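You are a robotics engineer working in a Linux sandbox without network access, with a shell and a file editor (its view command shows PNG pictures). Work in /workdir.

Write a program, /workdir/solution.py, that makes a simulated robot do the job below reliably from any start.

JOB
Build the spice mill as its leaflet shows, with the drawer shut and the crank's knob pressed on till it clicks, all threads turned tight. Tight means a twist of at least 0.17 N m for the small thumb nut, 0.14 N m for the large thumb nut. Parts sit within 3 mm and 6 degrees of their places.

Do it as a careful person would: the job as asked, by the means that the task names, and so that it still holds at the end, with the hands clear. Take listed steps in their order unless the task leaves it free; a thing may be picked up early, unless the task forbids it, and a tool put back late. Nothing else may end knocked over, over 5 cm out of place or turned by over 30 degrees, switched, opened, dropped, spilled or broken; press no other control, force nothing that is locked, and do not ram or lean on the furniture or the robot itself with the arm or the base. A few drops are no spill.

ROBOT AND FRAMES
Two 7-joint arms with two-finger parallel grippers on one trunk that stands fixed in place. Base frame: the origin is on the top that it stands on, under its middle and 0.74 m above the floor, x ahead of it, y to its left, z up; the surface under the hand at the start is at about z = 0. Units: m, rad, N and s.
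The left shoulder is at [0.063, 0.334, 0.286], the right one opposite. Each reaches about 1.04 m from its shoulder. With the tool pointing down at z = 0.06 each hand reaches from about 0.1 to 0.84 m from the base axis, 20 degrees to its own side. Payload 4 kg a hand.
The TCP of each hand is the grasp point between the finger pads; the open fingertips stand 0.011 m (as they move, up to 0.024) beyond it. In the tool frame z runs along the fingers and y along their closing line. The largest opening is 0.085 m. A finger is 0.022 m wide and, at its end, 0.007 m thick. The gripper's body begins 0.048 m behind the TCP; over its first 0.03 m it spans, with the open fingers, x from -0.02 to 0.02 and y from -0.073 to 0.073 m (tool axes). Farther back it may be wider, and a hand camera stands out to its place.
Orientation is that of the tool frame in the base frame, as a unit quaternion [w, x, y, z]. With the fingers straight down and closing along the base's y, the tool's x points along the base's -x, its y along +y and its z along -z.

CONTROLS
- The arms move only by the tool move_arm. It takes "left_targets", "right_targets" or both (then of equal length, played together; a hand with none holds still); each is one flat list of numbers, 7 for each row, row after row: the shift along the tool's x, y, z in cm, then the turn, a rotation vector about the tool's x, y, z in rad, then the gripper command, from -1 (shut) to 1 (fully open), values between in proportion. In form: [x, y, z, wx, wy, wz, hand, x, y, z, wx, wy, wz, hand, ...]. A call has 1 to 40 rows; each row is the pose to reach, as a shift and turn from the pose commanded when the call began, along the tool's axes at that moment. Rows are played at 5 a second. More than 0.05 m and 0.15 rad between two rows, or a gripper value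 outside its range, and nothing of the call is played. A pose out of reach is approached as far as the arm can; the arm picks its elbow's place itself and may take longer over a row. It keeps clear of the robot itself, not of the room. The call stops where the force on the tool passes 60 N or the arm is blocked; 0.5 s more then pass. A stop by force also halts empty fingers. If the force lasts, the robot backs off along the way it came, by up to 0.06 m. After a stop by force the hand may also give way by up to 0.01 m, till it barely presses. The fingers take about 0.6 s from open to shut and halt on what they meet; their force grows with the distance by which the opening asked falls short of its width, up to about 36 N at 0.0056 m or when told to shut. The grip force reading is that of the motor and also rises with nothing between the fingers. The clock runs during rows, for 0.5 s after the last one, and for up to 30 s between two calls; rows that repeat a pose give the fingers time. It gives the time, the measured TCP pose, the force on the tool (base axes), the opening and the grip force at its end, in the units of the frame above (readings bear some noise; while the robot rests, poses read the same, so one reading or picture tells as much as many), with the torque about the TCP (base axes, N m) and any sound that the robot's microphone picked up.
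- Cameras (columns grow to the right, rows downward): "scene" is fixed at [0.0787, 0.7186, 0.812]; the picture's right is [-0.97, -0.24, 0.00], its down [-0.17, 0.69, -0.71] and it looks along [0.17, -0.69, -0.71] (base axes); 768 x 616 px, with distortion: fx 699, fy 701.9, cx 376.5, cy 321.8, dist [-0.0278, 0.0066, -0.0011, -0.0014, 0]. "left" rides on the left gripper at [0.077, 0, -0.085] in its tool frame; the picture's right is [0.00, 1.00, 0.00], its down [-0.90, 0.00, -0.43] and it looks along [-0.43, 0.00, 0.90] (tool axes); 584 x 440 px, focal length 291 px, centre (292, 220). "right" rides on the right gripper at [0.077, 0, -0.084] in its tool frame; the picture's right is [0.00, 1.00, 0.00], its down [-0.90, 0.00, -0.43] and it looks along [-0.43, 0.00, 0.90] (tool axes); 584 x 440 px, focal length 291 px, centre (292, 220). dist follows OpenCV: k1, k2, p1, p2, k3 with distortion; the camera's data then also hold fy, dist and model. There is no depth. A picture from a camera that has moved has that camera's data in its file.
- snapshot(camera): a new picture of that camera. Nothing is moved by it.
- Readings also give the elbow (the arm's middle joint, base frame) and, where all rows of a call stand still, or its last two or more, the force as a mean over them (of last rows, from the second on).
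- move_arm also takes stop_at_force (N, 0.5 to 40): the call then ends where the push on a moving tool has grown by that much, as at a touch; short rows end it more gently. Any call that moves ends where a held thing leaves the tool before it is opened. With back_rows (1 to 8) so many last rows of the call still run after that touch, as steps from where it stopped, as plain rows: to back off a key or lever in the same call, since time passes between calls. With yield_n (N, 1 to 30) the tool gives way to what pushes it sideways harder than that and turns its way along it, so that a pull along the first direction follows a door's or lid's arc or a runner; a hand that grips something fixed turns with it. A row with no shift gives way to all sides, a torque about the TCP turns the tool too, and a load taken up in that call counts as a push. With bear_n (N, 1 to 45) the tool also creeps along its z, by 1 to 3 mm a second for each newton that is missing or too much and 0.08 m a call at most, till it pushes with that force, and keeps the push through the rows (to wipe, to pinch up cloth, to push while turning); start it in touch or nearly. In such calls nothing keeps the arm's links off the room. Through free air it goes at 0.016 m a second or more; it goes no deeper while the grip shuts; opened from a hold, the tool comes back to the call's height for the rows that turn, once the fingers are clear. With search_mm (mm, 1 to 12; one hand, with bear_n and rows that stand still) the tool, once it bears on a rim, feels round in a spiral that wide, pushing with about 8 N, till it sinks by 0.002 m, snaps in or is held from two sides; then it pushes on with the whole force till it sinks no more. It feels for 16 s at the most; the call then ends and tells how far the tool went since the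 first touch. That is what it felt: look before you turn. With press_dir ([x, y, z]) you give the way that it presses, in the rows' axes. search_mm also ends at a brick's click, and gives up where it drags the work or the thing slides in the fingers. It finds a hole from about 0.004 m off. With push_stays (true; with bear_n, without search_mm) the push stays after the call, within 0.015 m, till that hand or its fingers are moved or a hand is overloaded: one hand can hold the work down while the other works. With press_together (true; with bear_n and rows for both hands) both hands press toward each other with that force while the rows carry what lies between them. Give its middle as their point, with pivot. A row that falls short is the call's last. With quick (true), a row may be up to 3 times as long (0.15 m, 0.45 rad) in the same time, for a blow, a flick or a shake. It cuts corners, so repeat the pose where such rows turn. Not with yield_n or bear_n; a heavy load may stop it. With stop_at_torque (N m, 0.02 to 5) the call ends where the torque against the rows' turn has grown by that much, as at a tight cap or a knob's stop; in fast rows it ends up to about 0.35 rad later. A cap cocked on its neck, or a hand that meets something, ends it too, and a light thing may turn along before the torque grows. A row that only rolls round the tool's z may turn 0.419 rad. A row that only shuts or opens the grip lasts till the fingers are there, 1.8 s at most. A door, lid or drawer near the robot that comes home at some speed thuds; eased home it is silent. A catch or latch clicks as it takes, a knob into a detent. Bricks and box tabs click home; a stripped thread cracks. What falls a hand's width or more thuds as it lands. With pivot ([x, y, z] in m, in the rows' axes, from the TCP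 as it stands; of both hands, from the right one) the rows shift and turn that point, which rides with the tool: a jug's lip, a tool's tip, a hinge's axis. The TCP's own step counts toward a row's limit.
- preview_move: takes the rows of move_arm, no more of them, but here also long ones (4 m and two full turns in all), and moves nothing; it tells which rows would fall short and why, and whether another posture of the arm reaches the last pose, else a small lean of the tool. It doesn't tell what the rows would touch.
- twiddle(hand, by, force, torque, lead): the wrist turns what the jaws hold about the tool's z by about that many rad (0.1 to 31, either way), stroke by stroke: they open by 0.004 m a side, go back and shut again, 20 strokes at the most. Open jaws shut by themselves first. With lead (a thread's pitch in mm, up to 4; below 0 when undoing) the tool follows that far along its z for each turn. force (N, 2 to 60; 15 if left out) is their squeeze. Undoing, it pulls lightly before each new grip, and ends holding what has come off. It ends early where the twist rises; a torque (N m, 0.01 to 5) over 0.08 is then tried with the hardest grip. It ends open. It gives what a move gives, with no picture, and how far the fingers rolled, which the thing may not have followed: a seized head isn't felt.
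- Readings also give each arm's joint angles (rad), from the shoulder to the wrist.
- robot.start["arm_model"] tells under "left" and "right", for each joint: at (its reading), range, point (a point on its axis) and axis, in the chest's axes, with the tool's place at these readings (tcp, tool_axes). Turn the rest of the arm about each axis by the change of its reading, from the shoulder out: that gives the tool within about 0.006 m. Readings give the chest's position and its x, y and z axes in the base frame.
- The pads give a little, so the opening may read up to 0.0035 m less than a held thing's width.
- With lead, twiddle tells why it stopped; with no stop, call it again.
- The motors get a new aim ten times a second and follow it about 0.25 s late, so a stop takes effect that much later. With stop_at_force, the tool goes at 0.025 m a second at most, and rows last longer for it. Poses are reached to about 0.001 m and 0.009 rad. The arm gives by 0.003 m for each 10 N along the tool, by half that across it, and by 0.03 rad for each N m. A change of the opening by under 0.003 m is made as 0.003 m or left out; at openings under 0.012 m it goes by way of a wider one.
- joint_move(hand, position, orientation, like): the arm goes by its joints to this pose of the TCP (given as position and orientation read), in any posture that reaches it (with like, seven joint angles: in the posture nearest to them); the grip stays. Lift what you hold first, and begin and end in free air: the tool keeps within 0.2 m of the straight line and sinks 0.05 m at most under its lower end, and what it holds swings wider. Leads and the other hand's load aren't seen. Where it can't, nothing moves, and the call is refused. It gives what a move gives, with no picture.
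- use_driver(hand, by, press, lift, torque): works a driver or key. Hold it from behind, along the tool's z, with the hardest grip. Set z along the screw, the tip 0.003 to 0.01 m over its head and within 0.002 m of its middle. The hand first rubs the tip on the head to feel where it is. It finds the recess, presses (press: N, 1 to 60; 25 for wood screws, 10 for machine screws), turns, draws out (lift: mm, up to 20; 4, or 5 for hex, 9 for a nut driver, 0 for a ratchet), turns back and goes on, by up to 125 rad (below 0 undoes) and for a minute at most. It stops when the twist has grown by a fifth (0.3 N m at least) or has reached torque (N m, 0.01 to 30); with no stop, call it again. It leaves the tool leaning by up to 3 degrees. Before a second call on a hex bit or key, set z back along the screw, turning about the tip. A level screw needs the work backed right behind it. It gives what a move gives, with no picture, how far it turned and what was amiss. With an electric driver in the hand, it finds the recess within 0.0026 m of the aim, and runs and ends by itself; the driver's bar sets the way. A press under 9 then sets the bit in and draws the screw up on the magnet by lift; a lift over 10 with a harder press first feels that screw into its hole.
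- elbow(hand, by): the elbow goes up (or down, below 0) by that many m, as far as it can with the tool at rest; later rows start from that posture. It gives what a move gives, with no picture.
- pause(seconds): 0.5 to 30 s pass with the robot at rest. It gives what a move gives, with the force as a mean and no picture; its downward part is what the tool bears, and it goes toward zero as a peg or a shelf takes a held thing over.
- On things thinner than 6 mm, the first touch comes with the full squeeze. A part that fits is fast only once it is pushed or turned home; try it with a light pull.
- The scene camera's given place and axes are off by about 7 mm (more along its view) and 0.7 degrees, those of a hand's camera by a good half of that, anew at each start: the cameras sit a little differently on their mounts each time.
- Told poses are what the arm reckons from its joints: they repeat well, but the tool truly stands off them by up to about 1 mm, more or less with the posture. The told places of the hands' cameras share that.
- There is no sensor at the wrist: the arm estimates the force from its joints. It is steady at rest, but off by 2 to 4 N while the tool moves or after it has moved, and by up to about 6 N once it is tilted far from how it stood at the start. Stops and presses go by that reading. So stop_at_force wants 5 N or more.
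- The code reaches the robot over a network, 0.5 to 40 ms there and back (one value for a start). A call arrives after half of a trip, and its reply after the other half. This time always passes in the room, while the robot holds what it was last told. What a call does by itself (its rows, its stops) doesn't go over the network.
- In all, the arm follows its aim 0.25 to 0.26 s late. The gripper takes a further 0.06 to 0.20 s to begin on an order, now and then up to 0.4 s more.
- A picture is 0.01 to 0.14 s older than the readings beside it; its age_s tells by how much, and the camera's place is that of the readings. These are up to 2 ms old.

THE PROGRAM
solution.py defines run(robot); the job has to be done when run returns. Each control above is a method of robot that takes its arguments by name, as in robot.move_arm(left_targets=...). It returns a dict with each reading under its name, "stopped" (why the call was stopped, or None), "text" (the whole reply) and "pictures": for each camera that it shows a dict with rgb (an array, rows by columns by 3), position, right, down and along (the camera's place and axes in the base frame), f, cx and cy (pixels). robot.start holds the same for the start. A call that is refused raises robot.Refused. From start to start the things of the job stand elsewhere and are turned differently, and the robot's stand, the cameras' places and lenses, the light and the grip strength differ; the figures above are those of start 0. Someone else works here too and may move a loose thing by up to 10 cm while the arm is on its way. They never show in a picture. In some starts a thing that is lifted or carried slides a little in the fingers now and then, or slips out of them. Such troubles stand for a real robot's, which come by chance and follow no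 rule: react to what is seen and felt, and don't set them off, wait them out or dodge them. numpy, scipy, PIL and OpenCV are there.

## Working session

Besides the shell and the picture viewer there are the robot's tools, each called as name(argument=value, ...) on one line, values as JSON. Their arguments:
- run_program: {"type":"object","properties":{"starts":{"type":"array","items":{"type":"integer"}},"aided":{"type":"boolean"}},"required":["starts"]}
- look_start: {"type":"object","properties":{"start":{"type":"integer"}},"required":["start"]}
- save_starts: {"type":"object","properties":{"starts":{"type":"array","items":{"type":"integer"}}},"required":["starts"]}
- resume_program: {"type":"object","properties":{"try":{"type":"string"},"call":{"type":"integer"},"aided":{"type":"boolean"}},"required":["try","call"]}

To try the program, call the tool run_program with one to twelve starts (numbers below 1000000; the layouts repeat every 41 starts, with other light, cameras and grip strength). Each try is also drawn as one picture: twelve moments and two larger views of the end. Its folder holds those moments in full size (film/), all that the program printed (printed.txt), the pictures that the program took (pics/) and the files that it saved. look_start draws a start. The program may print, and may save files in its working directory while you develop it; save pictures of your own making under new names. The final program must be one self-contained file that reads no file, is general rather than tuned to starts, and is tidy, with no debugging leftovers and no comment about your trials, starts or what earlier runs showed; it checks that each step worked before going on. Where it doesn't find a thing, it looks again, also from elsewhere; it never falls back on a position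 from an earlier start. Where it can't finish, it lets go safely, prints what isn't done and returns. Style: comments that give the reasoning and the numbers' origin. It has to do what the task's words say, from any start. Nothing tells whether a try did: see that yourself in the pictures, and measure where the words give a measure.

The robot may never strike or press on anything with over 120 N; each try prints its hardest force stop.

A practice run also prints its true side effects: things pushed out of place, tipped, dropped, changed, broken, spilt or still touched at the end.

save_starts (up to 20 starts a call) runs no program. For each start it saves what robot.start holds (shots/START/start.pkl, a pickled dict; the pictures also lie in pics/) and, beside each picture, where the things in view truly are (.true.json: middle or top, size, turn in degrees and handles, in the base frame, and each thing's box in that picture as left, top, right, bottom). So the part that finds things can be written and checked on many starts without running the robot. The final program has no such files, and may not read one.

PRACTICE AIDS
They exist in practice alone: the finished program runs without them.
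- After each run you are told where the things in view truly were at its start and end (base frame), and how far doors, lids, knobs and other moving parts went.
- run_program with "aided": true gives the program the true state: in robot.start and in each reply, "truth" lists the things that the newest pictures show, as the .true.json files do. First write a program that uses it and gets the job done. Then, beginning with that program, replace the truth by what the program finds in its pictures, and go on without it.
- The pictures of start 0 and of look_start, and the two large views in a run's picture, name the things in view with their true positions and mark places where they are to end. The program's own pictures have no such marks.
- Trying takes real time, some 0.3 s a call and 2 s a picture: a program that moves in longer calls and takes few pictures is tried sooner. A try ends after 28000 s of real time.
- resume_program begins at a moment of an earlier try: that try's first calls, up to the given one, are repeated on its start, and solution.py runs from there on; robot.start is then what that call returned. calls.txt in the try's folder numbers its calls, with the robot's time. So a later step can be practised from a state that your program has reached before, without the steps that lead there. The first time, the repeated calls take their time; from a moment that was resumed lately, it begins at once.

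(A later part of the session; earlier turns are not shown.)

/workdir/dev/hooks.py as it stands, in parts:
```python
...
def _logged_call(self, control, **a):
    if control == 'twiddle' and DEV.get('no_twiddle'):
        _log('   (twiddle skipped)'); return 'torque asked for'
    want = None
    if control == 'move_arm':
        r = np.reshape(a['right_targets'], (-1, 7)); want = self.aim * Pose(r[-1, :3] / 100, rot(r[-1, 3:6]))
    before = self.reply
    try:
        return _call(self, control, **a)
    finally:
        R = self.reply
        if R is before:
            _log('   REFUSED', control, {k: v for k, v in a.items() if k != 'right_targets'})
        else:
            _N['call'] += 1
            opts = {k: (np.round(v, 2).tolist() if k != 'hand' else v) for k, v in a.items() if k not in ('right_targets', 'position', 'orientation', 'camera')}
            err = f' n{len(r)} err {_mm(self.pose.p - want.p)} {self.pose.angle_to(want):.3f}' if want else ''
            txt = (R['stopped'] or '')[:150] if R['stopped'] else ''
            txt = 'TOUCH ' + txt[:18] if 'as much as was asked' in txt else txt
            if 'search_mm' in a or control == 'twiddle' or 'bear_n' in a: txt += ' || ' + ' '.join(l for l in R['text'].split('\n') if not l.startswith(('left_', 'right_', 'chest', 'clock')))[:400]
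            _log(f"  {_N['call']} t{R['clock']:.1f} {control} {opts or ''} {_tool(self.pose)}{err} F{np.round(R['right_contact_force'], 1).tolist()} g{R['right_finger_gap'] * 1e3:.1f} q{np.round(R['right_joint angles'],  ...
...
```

run_program(starts=[7,16,17,22])

```text
start 7: the program ran to its end; ended at 1971 s after 645 calls; force stops 0; side effects: none; picture: runs/022_start7/film.png
truly, at the start (base frame, m): mill drawer middle [0.207, -0.055, 0.019], turned 27.0 degrees; lower burr middle [0.28, -0.412, 0.007], turned 33.0 degrees; copper bush middle [0.39, -0.478, 0.005], turned 113.0 degrees; upper burr middle [0.621, -0.579, 0.051], turned 160.0 degrees; green burr ring middle [0.126, -0.555, 0.018], turned -47.0 degrees; hopper middle [0.463, -0.055, 0.023], turned -113.0 degrees; pillar middle [0.499, -0.505, 0.018], turned -79.0 degrees; red fibre washer middle [0.526, -0.247, 0.004], turned -78.0 degrees; pillar middle [0.088, -0.409, 0.018], turned 102.0 degrees; red fibre washer middle [0.09, -0.198, 0.004], turned 145.0 degrees; hopper lid middle [0.274, -0.208, 0.011], turned -110.0 degrees; crank middle [0.182, -0.384, 0.014], turned -110.0 degrees; steel collar middle [0.259, -0.314, 0.004], turned 82.0 degrees; small thumb nut middle [0.492, -0.3, 0.007], turned -179.0 degrees; small thumb nut middle [0.182, -0.234, 0.007], turned 15.0 degrees; large thumb nut middle [0.4, -0.594, 0.007], turned 88.0 degrees
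truly, at the end (base frame, m): mill drawer middle [0.385, -0.307, 0.031], turned -90.0 degrees; lower burr middle [0.395, -0.307, 0.073], turned 29.0 degrees; green burr ring middle [0.395, -0.307, 0.084], turned -48.0 degrees; hopper middle [0.395, -0.307, 0.125], turned -91.0 degrees; pillar middle [0.395, -0.385, 0.084], turned -74.0 degrees; red fibre washer middle [0.395, -0.385, 0.114], turned -107.0 degrees; pillar middle [0.395, -0.229, 0.084], turned 137.0 degrees; red fibre washer middle [0.395, -0.229, 0.114], turned 142.0 degrees; hopper lid middle [0.395, -0.307, 0.153], turned -115.0 degrees; crank middle [0.396, -0.348, 0.18], turned -89.0 degrees; steel collar middle [0.395, -0.307, 0.187], turned 79.0 degrees; small thumb nut middle [0.395, -0.385, 0.125], turned -27.0 degrees; small thumb nut middle [0.395, -0.229, 0.125], turned 27.0 degrees; large thumb nut middle [0.395, -0.307, 0.199], turned 104.0 degrees; crank knob middle [0.397, -0.393, 0.19], turned -117.0 degrees; spice mill leaflet middle [0.656, -0.279, 0.133], turned -90.0 degrees
t 1971 mishaps 11 hunts 6 aside 2

start 16: the program ran to its end; ended at 589 s after 230 calls; force stops 0; side effects: none; picture: runs/022_start16/film.png
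truly, at the start (base frame, m): mill drawer middle [0.27, 0.019, 0.019], turned -10.0 degrees; lower burr middle [0.496, -0.449, 0.007], turned -177.0 degrees; copper bush middle [0.201, -0.387, 0.005], turned -78.0 degrees; upper burr middle [0.484, -0.33, 0.051], turned -48.0 degrees; green burr ring middle [0.091, -0.431, 0.018], turned 108.0 degrees; hopper middle [0.391, 0.031, 0.023], turned -90.0 degrees; pillar middle [0.303, -0.176, 0.018], turned -104.0 degrees; red fibre washer middle [0.197, 0.067, 0.004], turned -54.0 degrees; pillar middle [0.246, -0.456, 0.018], turned -106.0 degrees; red fibre washer middle [0.311, 0.17, 0.004], turned -160.0 degrees; hopper lid middle [0.502, 0.023, 0.011], turned 168.0 degrees; crank middle [0.416, -0.438, 0.014], turned -88.0 degrees; steel collar middle [0.246, -0.24, 0.004], turned -29.0 degrees; small thumb nut middle [0.518, -0.182, 0.007], turned 157.0 degrees; small thumb nut middle [0.297, 0.125, 0.007], turned 70.0 degrees; large thumb nut middle [0.269, -0.375, 0.007], turned 68.0 degrees
truly, at the end (base frame, m): mill drawer middle [0.385, -0.207, 0.031], turned -90.0 degrees; lower burr middle [0.395, -0.207, 0.073], turned -150.0 degrees; copper bush middle [0.395, -0.207, 0.085], turned -76.0 degrees; upper burr middle [0.395, -0.207, 0.132], turned -90.0 degrees; green burr ring middle [0.091, -0.431, 0.018], turned 108.0 degrees; hopper middle [0.391, 0.031, 0.023], turned -90.0 degrees; pillar middle [0.211, -0.018, 0.009], turned 124.0 degrees; red fibre washer middle [0.197, 0.067, 0.004], turned -54.0 degrees; pillar middle [0.395, -0.285, 0.084], turned -108.0 degrees; red fibre washer middle [0.311, 0.17, 0.004], turned -160.0 degrees; hopper lid middle [0.502, 0.023, 0.011], turned 168.0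 degrees; crank middle [0.416, -0.438, 0.014], turned -88.0 degrees; steel collar middle [0.246, -0.24, 0.004], turned -29.0 degrees; small thumb nut middle [0.518, -0.182, 0.007], turned 157.0 degrees; small thumb nut middle [0.297, 0.125, 0.007], turned 70.0 degrees; large thumb nut middle [0.269, -0.375, 0.007], turned 68.0 degrees
Stopped: there is no way to take the pillar
Not done: pillar, burr ring, hopper, washer, washer, small thumb nut, small thumb nut, lid, crank, collar, large thumb nut, knob
t 589 mishaps 2 hunts 4 aside 1

start 17: the program ran to its end; ended at 1424 s after 461 calls; force stops 0; side effects: none; picture: runs/022_start17/film.png
truly, at the start (base frame, m): mill drawer middle [0.238, -0.373, 0.019], turned -30.0 degrees; lower burr middle [0.295, -0.849, 0.007], turned -64.0 degrees; copper bush middle [0.298, -0.681, 0.005], turned -176.0 degrees; upper burr middle [0.53, -0.485, 0.051], turned -58.0 degrees; green burr ring middle [0.266, -0.498, 0.018], turned 72.0 degrees; hopper middle [0.349, -0.317, 0.023], turned -91.0 degrees; pillar middle [0.284, -0.724, 0.018], turned -16.0 degrees; red fibre washer middle [0.444, -0.187, 0.004], turned -149.0 degrees; pillar middle [0.152, -0.703, 0.018], turned 132.0 degrees; red fibre washer middle [0.354, -0.169, 0.004], turned 48.0 degrees; hopper lid middle [0.46, -0.362, 0.011], turned -1.0 degrees; crank middle [0.224, -0.701, 0.014], turned 90.0 degrees; steel collar middle [0.455, -0.741, 0.004], turned 29.0 degrees; small thumb nut middle [0.185, -0.526, 0.007], turned -86.0 degrees; small thumb nut middle [0.068, -0.452, 0.007], turned 173.0 degrees; large thumb nut middle [0.452, -0.811, 0.007], turned 62.0 degrees
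truly, at the end (base frame, m): mill drawer middle [0.385, -0.557, 0.031], turned -90.0 degrees; upper burr middle [0.395, -0.557, 0.132], turned -89.0 degrees; green burr ring middle [0.395, -0.556, 0.084], turned 67.0 degrees; hopper middle [0.395, -0.556, 0.125], turned -90.0 degrees; pillar middle [0.395, -0.635, 0.084], turned -15.0 degrees; red fibre washer middle [0.395, -0.635, 0.114], turned -166.0 degrees; red fibre washer middle [0.395, -0.479, 0.114], turned 64.0 degrees; hopper lid middle [0.395, -0.557, 0.153], turned -3.0 degrees; crank middle [0.396, -0.598, 0.18], turned -90.0 degrees; steel collar middle [0.395, -0.557, 0.187], turned 19.0 degrees; small thumb nut middle [0.395, -0.479, 0.125], turned 2.0 degrees; small thumb nut middle [0.395, -0.635, 0.125], turned -176.0 degrees; large thumb nut middle [0.395, -0.557, 0.199], turned 66.0 degrees; crank knob middle [0.396, -0.643, 0.19], turned -91.0 degrees; spice mill leaflet middle [0.679, -0.557, 0.133], turned -90.0 degrees
t 1424 mishaps 2 hunts 1 aside 4

start 22: the program ran to its end; ended at 1423 s after 447 calls; force stops 0; side effects: none; picture: runs/022_start22/film.png
truly, at the start (base frame, m): mill drawer middle [0.227, 0.093, 0.019], turned -161.0 degrees; lower burr middle [0.483, -0.241, 0.007], turned -134.0 degrees; copper bush middle [0.174, -0.244, 0.005], turned 81.0 degrees; upper burr middle [0.114, -0.076, 0.051], turned -129.0 degrees; green burr ring middle [0.303, -0.25, 0.018], turned -162.0 degrees; hopper middle [0.365, 0.174, 0.023], turned -94.0 degrees; pillar middle [0.252, -0.108, 0.018], turned -16.0 degrees; red fibre washer middle [0.191, 0.181, 0.004], turned 158.0 degrees; pillar middle [0.425, -0.373, 0.018], turned 159.0 degrees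; red fibre washer middle [0.086, 0.182, 0.004], turned -62.0 degrees; hopper lid middle [0.519, 0.247, 0.011], turned 167.0 degrees; crank middle [0.487, -0.131, 0.014], turned 98.0 degrees; steel collar middle [0.235, -0.006, 0.004], turned -41.0 degrees; small thumb nut middle [0.099, 0.094, 0.007], turned -9.0 degrees; small thumb nut middle [0.458, 0.107, 0.007], turned -135.0 degrees; large thumb nut middle [0.384, -0.248, 0.007], turned 168.0 degrees
truly, at the end (base frame, m): mill drawer middle [0.335, -0.057, 0.031], turned -89.0 degrees; lower burr middle [0.345, -0.057, 0.073], turned -134.0 degrees; green burr ring middle [0.345, -0.058, 0.084], turned -164.0 degrees; hopper middle [0.345, -0.057, 0.125], turned -90.0 degrees; pillar middle [0.345, 0.021, 0.084], turned -15.0 degrees; red fibre washer middle [0.345, -0.135, 0.114], turned 113.0 degrees; pillar middle [0.345, -0.136, 0.084], turned 164.0 degrees; red fibre washer middle [0.345, 0.021, 0.114], turned -2.0 degrees; hopper lid middle [0.346, -0.057, 0.153], turned 169.0 degrees; crank middle [0.345, -0.098, 0.18], turned -90.0 degrees; steel collar middle [0.345, -0.057, 0.187], turned -56.0 degrees; small thumb nut middle [0.345, 0.021, 0.125], turned -31.0 degrees; small thumb nut middle [0.345, -0.135, 0.125], turned -129.0 degrees; large thumb nut middle [0.345, -0.057, 0.199], turned 178.0 degrees; crank knob middle [0.345, -0.143, 0.19], turned -70.0 degrees; spice mill leaflet middle [0.629, -0.057, 0.133], turned -90.0 degrees
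t 1423 mishaps 6 hunts 1 aside 2
```

```bash
cd /workdir
for s in 7 16 17 22; do echo "#### $s"; grep -h '====\|MISHAP\|HUNT\|ASIDE\|STIR\|sight_crank\|REFUSED' runs/022_start$s/log.txt | cut -c1-150 | awk '/====/{h=$0; next} {if(h!="")print h; h=""; print "   " $0}'; done
```

```text
#### 7
==== 0 place drawer call 24 t 76
   HUNT drawer [347.8, -307.9, 12.5] yaw 0.001 up [0.002, -0.004, 1.0]
==== 1 place lower burr call 60 t 177
   HUNT lower burr [395.1, -307.4, 63.6] yaw -0.003 up [0.003, -0.001, 1.0]
==== 6 place burr ring call 157 t 386
   MISHAP Slip: stopped in row 1 (right hand): the held thing left the tool; the commanded pose is now the measured one
   HUNT burr ring [125.0, -555.6, 29.4] yaw 0.079 up [0.0, -0.004, 1.0]
==== 7 place hopper call 191 t 456
   HUNT hopper [462.1, -56.5, 0.0] yaw 1.164 up [0.0, 0.0, 1.0]
   STIR
   MISHAP Mishap: the hand fell short
   MISHAP Slip: stopped in row 3 (right hand): the held thing left the tool; the commanded pose is now the measured one
   HUNT hopper [388.5, -316.0, 201.7] yaw 1.561 up [0.023, 0.011, 1.0]
   STIR
==== 10 secure small thumb nut call 359 t 897
   MISHAP Mishap: the hand fell short
   MISHAP Mishap: the hand fell short
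   MISHAP Mishap: the hand fell short
   MISHAP Mishap: the hand fell short
   MISHAP Mishap: the hand fell short
   MISHAP Mishap: the hand fell short
==== 11 place small thumb nut call 389 t 1106
   MOVE small thumb nut ASIDE cost 0.45 hold 23.4 from [187.1, -234.5, 30.0] yaw 3.142 lean -0.450 to [379.8, -27.1, 30.0] yaw 3.142 lean -0.450
   MISHAP Slip: stopped in row 13 (right hand): the held thing left the tool; the commanded pose is now the measured one
   HUNT small thumb nut [392.1, -212.2, 261.2] yaw -0.003 up [0.002, -0.009, 1.0]
   MOVE small thumb nut ASIDE cost 0.80 hold 23.4 from [391.1, -167.6, 28.2] yaw -1.571 lean -0.800 to [374.7, -14.0, 28.2] yaw -1.571 lean -0.800
==== 13 place crank call 485 t 1460
   STIR
   MISHAP Mishap: the crank stays caught
==== 16 g knob call 616 t 1905
   sight_crank [0.0, 0.0, 166.0] yaw -1.565 up [0.0, 0.0, 1.0] 
#### 16
==== 0 place drawer call 24 t 63
   MOVE pillar ASIDE cost 0.55 hold 18.0 from [298.4, -171.8, 43.8] yaw -0.785 lean -0.450 to [335.5, -461.6, 43.8] yaw -1.833 lean -0.450
   MISHAP Slip: stopped in row 5 (right hand): the held thing left the tool; the commanded pose is now the measured one
   HUNT pillar [302.2, -174.8, 163.4] yaw 0.087 up [-0.002, -0.005, 1.0]
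==== 1 place lower burr call 108 t 310
   MISHAP Mishap: the jaws did not close on the part as they should
   HUNT lower burr [495.1, -449.4, 0.0] yaw 0.003 up [0.0, 0.0, 1.0]
   HUNT lower burr [394.1, -207.2, 65.6] yaw 0.520 up [0.004, 0.002, 1.0]
==== 4 place pillar call 187 t 484
   HUNT pillar [302.2, -174.8, 163.4] yaw 0.087 up [-0.002, -0.005, 1.0]
#### 17
==== 0 place drawer call 24 t 45
   MOVE burr ring ASIDE cost 0.25 hold 58.0 from [266.2, -500.0, 38.4] yaw 1.571 lean -0.250 to [514.5, -258.3, 38.4] yaw 1.571 lean -0.250
==== 10 place small thumb nut call 218 t 465
   MOVE small thumb nut ASIDE cost 0.48 hold 23.4 from [68.7, -458.8, 30.0] yaw 1.571 lean -0.450 to [514.5, -222.0, 30.0] yaw 1.571 lean -0.450
==== 11 place small thumb nut call 262 t 712
   MOVE small thumb nut ASIDE cost 0.26 hold 23.4 from [186.7, -529.0, 29.6] yaw 2.094 lean -0.250 to [515.8, -219.2, 29.6] yaw 2.094 lean -0.250
   MISHAP Slip: stopped in row 5 (right hand): the held thing left the tool; the commanded pose is now the measured one
   HUNT small thumb nut [514.7, -217.3, 190.8] yaw 0.052 up [-0.001, -0.002, 1.0]
==== 11 secure small thumb nut call 314 t 817
   MISHAP Mishap: the small thumb nut is not tight
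==== 16 g knob call 417 t 1318
   sight_crank [0.0, 0.0, 166.0] yaw -1.562 up [0.0, 0.0, 1.0] 
==== 16 place knob call 424 t 1335
   MOVE knob ASIDE cost 0.68 hold 25.6 from [215.3, -849.0, 27.8] yaw 2.025 lean 0.250 to [374.9, -290.9, 27.8] yaw 1.501 lean 0.250
#### 22
==== 10 secure small thumb nut call 226 t 485
   MISHAP Mishap: the hand fell short
   MISHAP Mishap: the hand fell short
   MISHAP Mishap: the hand fell short
   MISHAP Mishap: the hand fell short
   MISHAP Mishap: the hand fell short
   MISHAP Mishap: the hand fell short
==== 11 place small thumb nut call 256 t 716
   MOVE small thumb nut ASIDE cost 0.25 hold 23.4 from [101.9, 93.7, 29.6] yaw -0.000 lean 0.250 to [267.2, 203.1, 29.6] yaw 0.000 lean 0.250
   HUNT small thumb nut [264.9, 202.9, 0.0] yaw -0.064 up [0.0, 0.0, 1.0]
==== 12 place lid call 311 t 968
   STIR
==== 16 g knob call 401 t 1299
   sight_crank [0.0, 0.0, 166.0] yaw -1.572 up [0.0, 0.0, 1.0] 
==== 16 place knob call 408 t 1328
   MOVE knob ASIDE cost 0.00 hold 25.6 from [457.4, -27.1, 25.8] yaw -3.022 lean 0.000 to [268.1, 203.5, 25.8] yaw -3.022 lean 0.000
```

View /workdir/runs/022_start22/film.png

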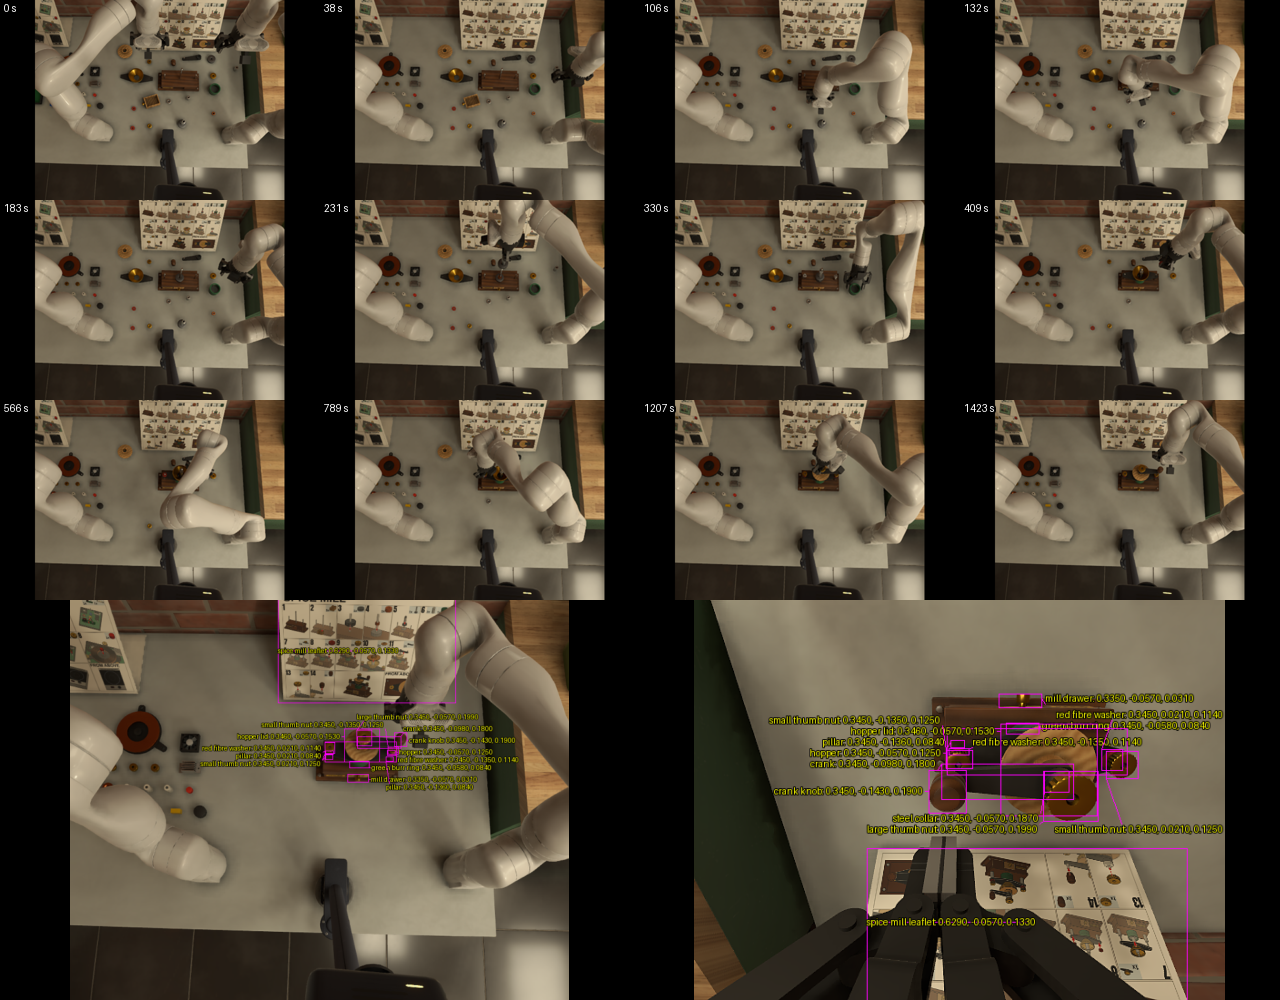

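```bash
cd /workdir && sed -n '/==== 10 secure/,/==== 11 place/p' runs/022_start22/log.txt | sed "s/ move_arm//; s/{'stop_at_force': \([0-9]*\)}/S\1/; s/{'hand': 'right', 'like'[^}]*}//; s/, /,/g; s/{'hand': 'right','by'[^}]*}//" | cut -c1-420
```

```text
==== 10 secure small thumb nut call 226 t 485
  227 t486.9  [344.3,-135.2,289.9] yaw 0.951 lean 0.003 n6 err [-0.3,-0.2,-0.1] 0.006 F[0.9,-0.1,-0.3] g35.6 q[1.7,0.2,1.3,1.8,-0.2,1.3,-2.5]  
  228 t496.1 joint_move  [344.3,-134.5,289.8] yaw -2.099 lean -0.004 F[0.5,-0.5,-1.3] g35.6 q[0.7,0.1,0.1,1.8,-0.0,1.2,0.5]  
  229 t498.0  [344.8,-135.4,189.8] yaw -2.090 lean 0.003 n7 err [0.1,-0.5,-0.3] 0.006 F[0.6,-0.4,-0.8] g35.6 q[0.6,0.2,0.1,2.0,-0.0,0.9,0.5]  
  230 PIC
along_seat small thumb nut q 0.73 off [0.2,0.1,3.9] yaw 0.000 
  231 t500.8 S10 [345.4,-134.9,150.8] yaw -2.090 lean 0.006 n11 err [0.7,0.0,0.3] 0.008 F[0.1,0.7,-0.4] g35.6 q[0.6,0.3,0.1,2.1,-0.0,0.8,0.5]  
  232 t566.3 twiddle  [344.7,-134.9,148.2] yaw -0.338 lean -0.007 F[-0.2,-0.2,-0.6] g34.9 q[1.6,0.8,1.6,2.1,-0.9,1.2,-3.1]   || fingers rolled: 17.104 strokes: 6
  233 t645.5 twiddle  [344.5,-134.9,144.9] yaw 0.692 lean -0.019 F[0.1,-0.1,-0.9] g34.9 q[1.5,0.6,1.3,2.1,-0.7,1.0,-2.3]  the twist at the wrist rose to the torque asked for || fingers rolled: 15.045 strokes: 7 stopped: the twist at the wrist rose to the torque asked for
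  234 t646.4  [344.4,-135.1,165.4] yaw 0.692 lean -0.020 n2 err [-0.1,-0.2,0.5] 0.002 F[-0.4,-0.3,-1.8] g34.9 q[1.6,0.6,1.4,2.1,-0.7,1.0,-2.3]  
  235 t649.4  [344.9,-135.7,177.9] yaw -0.771 lean -0.012 n19 err [0.2,-0.8,-8.8] 0.944 F[1.2,-0.2,-0.3] g34.9 q[1.4,1.4,2.2,2.1,-1.1,2.1,-3.1]  
  236 t650.1  [344.6,-136.8,177.8] yaw -0.782 lean -0.013 n4 err [-0.1,-1.9,-12.3] 1.312 F[0.7,0.2,-0.9] g34.9 q[1.4,1.4,2.2,2.1,-1.1,2.0,-3.1]  
  237 t650.9  [343.8,-137.7,177.9] yaw -0.782 lean -0.013 n12 err [-0.9,-2.8,-12.2] 1.312 F[1.0,0.4,-0.5] g34.9 q[1.4,1.4,2.2,2.1,-1.1,2.0,-3.1]  
MISHAP Mishap: the hand fell short
  238 t651.6  [343.8,-139.4,202.8] yaw -0.781 lean -0.007 n6 err [-0.0,-1.7,-87.2] 0.008 F[-0.1,-0.2,0.3] g34.9 q[1.4,1.4,2.3,2.0,-1.0,2.1,-3.1]  
  239 t652.3  [343.3,-141.0,213.4] yaw -0.773 lean -0.007 n4 err [-0.5,-3.3,-76.6] 0.012 F[-0.1,-0.9,0.2] g34.9 q[1.4,1.3,2.3,2.0,-1.0,2.1,-3.1]  
MISHAP Mishap: the hand fell short
  240 t653.1  [343.3,-141.9,223.7] yaw -0.771 lean -0.007 n5 err [0.0,-0.9,-66.3] 0.009 F[-0.3,-1.5,-0.7] g34.9 q[1.4,1.3,2.3,2.0,-1.0,2.1,-3.1]  
  241 t653.8  [342.6,-143.8,234.4] yaw -0.762 lean -0.010 n3 err [-0.7,-2.8,-55.6] 0.017 F[-0.2,0.4,-1.1] g34.9 q[1.4,1.3,2.3,2.0,-1.0,2.1,-3.1]  
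MISHAP Mishap: the hand fell short
  242 t654.5  [342.2,-144.5,243.1] yaw -0.762 lean -0.008 n5 err [-0.4,-0.7,-46.9] 0.011 F[0.5,0.1,-1.1] g34.9 q[1.4,1.3,2.3,2.0,-1.0,2.1,-3.1]  
  243 t655.3  [342.0,-147.4,254.0] yaw -0.758 lean -0.003 n3 err [-0.6,-3.6,-36.0] 0.015 F[0.1,0.0,-2.1] g34.9 q[1.4,1.2,2.3,1.9,-0.9,2.1,-3.1]  
MISHAP Mishap: the hand fell short
  244 t656.0  [341.1,-149.0,265.1] yaw -0.758 lean -0.004 n4 err [-0.9,-1.6,-24.9] 0.013 F[0.1,0.0,0.1] g34.9 q[1.4,1.2,2.3,1.9,-0.9,2.0,-3.1]  
  245 t656.7  [341.1,-150.2,269.0] yaw -0.749 lean -0.003 n2 err [-0.9,-2.8,-21.0] 0.017 F[0.9,-1.0,-0.5] g34.9 q[1.4,1.2,2.3,1.9,-0.9,2.1,-3.1]  
MISHAP Mishap: the hand fell short
  246 t657.5  [341.2,-152.2,279.1] yaw -0.749 lean -0.006 n4 err [0.1,-2.0,-10.9] 0.014 F[0.1,-1.0,-0.6] g34.9 q[1.4,1.2,2.3,1.9,-0.9,2.1,-3.1]  
  247 t658.2  [340.1,-152.2,281.2] yaw -0.741 lean -0.005 n2 err [-1.0,-2.0,-8.8] 0.018 F[1.0,-1.2,-0.6] g34.9 q[1.4,1.2,2.3,1.9,-0.9,2.1,-3.1]  
MISHAP Mishap: the hand fell short
  248 t659.5  [340.2,-154.2,289.3] yaw -0.738 lean -0.004 n4 err [0.1,-2.0,-0.7] 0.013 F[1.1,-0.4,-1.3] g34.9 q[1.4,1.1,2.3,1.9,-0.9,2.1,-3.1]  
  249 t670.4 joint_move  [344.6,-135.2,289.9] yaw -2.099 lean 0.003 F[0.8,-0.8,-1.0] g34.9 q[0.7,0.1,0.1,1.8,-0.0,1.2,0.5]  
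  250 t672.3  [344.2,-134.8,190.2] yaw -2.090 lean -0.004 n7 err [-0.5,0.1,0.1] 0.006 F[2.0,-0.6,-0.7] g34.9 q[0.6,0.2,0.0,2.0,-0.0,0.9,0.5]  
  251 PIC
along_seat small thumb nut q 0.64 off [0.3,-0.1,-0.9] yaw -0.000 
  252 t675.3 S10 [344.7,-134.6,145.8] yaw -2.090 lean -0.004 n12 err [0.0,0.3,0.0] 0.006 F[1.0,-0.8,-0.6] g34.9 q[0.6,0.3,0.0,2.1,-0.0,0.8,0.5]  
  253 t711.9 twiddle  [345.7,-135.0,146.5] yaw 2.704 lean -0.003 F[1.1,0.5,-0.4] g34.9 q[1.1,0.4,0.7,2.1,-0.3,0.8,-0.7]  the twist at the wrist rose to the torque asked for || fingers rolled: 4.555 strokes: 5 stopped: the twist at the wrist rose to the torque asked for
  254 t712.8  [345.2,-134.8,166.5] yaw 2.704 lean -0.001 n2 err [-0.5,0.2,0.0] 0.002 F[0.1,-1.4,-1.4] g34.9 q[1.2,0.3,0.7,2.1,-0.3,0.9,-0.7]  
  255 t715.9  [345.1,-135.2,190.5] yaw -2.094 lean -0.001 n13 err [0.4,-0.3,0.4] 0.002 F[0.8,-0.1,-1.1] g34.9 q[0.9,0.2,0.4,2.0,-0.1,0.9,0.6]  
  256 PIC
along_seat small thumb nut q 0.63 off [-0.0,-0.0,-1.2] yaw 0.000 
==== 11 place small thumb nut call 256 t 716
```

```bash
cd /workdir && sed -n '/==== 11 secure/,/==== 12 place/p' runs/022_start17/log.txt | sed "s/ move_arm//; s/{'stop_at_force': \([0-9]*\)}/S\1/; s/{'hand': 'right', 'like'[^}]*}//; s/, /,/g; s/{'hand': 'right','by'[^}]*}//" | cut -c1-420
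```

```text
==== 11 secure small thumb nut call 314 t 817
  315 t818.7  [392.8,-479.9,289.5] yaw 0.468 lean 0.002 n6 err [-0.0,0.0,-0.5] 0.003 F[2.1,-1.8,1.3] g35.7 q[0.6,0.5,1.6,1.8,-0.5,1.4,-1.7]  
  316 t823.4 joint_move  [394.4,-479.3,290.0] yaw 1.047 lean -0.002 F[1.6,-1.4,-1.0] g35.7 q[-0.4,0.2,0.0,1.7,-0.0,1.2,-1.7]  
  317 t825.3  [393.9,-478.1,190.2] yaw 1.047 lean 0.000 n7 err [-0.4,0.8,0.1] 0.007 F[2.0,-1.5,1.0] g35.7 q[-0.4,0.3,0.0,1.9,-0.0,0.9,-1.7]  
  318 PIC
along_seat small thumb nut q 0.64 off [0.3,-0.2,0.7] yaw -0.000 
  319 t828.3 S10 [393.6,-478.6,147.1] yaw 1.045 lean -0.001 n12 err [-0.7,0.3,-0.2] 0.007 F[1.9,-0.6,1.2] g35.7 q[-0.4,0.4,0.0,2.0,-0.0,0.8,-1.7]  
  320 t891.0 twiddle  [394.9,-479.0,145.5] yaw -1.394 lean 0.005 F[0.3,-0.4,2.8] g34.7 q[0.5,0.9,1.6,2.0,-1.0,1.3,-3.1]   || fingers rolled: 15.01 strokes: 6
  321 t960.9 twiddle  [394.7,-478.7,142.4] yaw -1.218 lean -0.009 F[1.1,-1.9,1.2] g34.7 q[0.5,0.7,1.4,2.1,-0.8,1.1,-3.0]   || fingers rolled: 15.533 strokes: 6
  322 t961.8  [394.7,-478.3,162.5] yaw -1.218 lean -0.009 n2 err [0.0,0.4,0.1] 0.000 F[2.3,-1.2,0.6] g34.7 q[0.5,0.7,1.5,2.0,-0.8,1.2,-3.1]  
  323 t966.2  [394.3,-479.2,190.3] yaw 1.047 lean -0.001 n19 err [-0.0,-0.3,0.2] 0.002 F[2.2,-0.3,-0.1] g34.7 q[0.3,0.4,0.9,2.0,-0.4,1.0,-1.3]  
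MISHAP Mishap: the small thumb nut is not tight
  324 t967.9  [394.3,-479.4,289.9] yaw 1.045 lean -0.001 n6 err [0.0,-0.2,-0.1] 0.003 F[1.3,-1.9,0.4] g34.7 q[0.4,0.2,1.0,1.8,-0.2,1.3,-1.4]  
  325 t971.2 joint_move  [394.2,-479.0,290.1] yaw 1.045 lean -0.006 F[1.4,-2.7,1.1] g34.7 q[-0.4,0.2,0.0,1.7,-0.0,1.2,-1.7]  
  326 t973.1  [393.7,-479.0,190.1] yaw 1.045 lean 0.003 n7 err [-0.6,-0.1,-0.0] 0.004 F[1.1,-0.6,1.1] g34.7 q[-0.4,0.3,0.0,1.9,-0.0,0.9,-1.7]  
  327 PIC
along_seat small thumb nut q 0.65 off [-0.0,-0.1,-2.5] yaw -0.000 
  328 t976.2 S10 [393.9,-479.7,144.7] yaw 1.045 lean 0.003 n12 err [-0.4,-0.8,-0.4] 0.004 F[1.9,-0.8,1.2] g34.7 q[-0.4,0.4,0.0,2.0,0.0,0.8,-1.7]  
  329 t992.9 twiddle  [395.6,-479.1,144.7] yaw -0.265 lean -0.002 F[2.9,-2.4,0.5] g34.7 q[0.4,0.6,1.1,2.0,-0.6,0.9,-2.3]  the twist at the wrist rose to the torque asked for || fingers rolled: 1.71 strokes: 3 stopped: the twist at the wrist rose to the torque asked for
  330 t993.8  [395.0,-478.8,165.3] yaw -0.263 lean -0.004 n2 err [-0.6,0.3,0.6] 0.003 F[2.4,-2.7,0.7] g34.7 q[0.4,0.5,1.2,2.0,-0.6,1.0,-2.3]  
  331 t996.7  [395.5,-478.8,190.0] yaw 1.045 lean -0.004 n12 err [1.2,0.1,-0.1] 0.005 F[2.4,-2.3,1.1] g34.7 q[0.2,0.3,0.8,2.0,-0.3,1.0,-1.3]  
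  332 PIC
along_seat small thumb nut q 0.53 off [-0.2,-0.3,-1.7] yaw 0.000 
==== 12 place lid call 332 t 997
```

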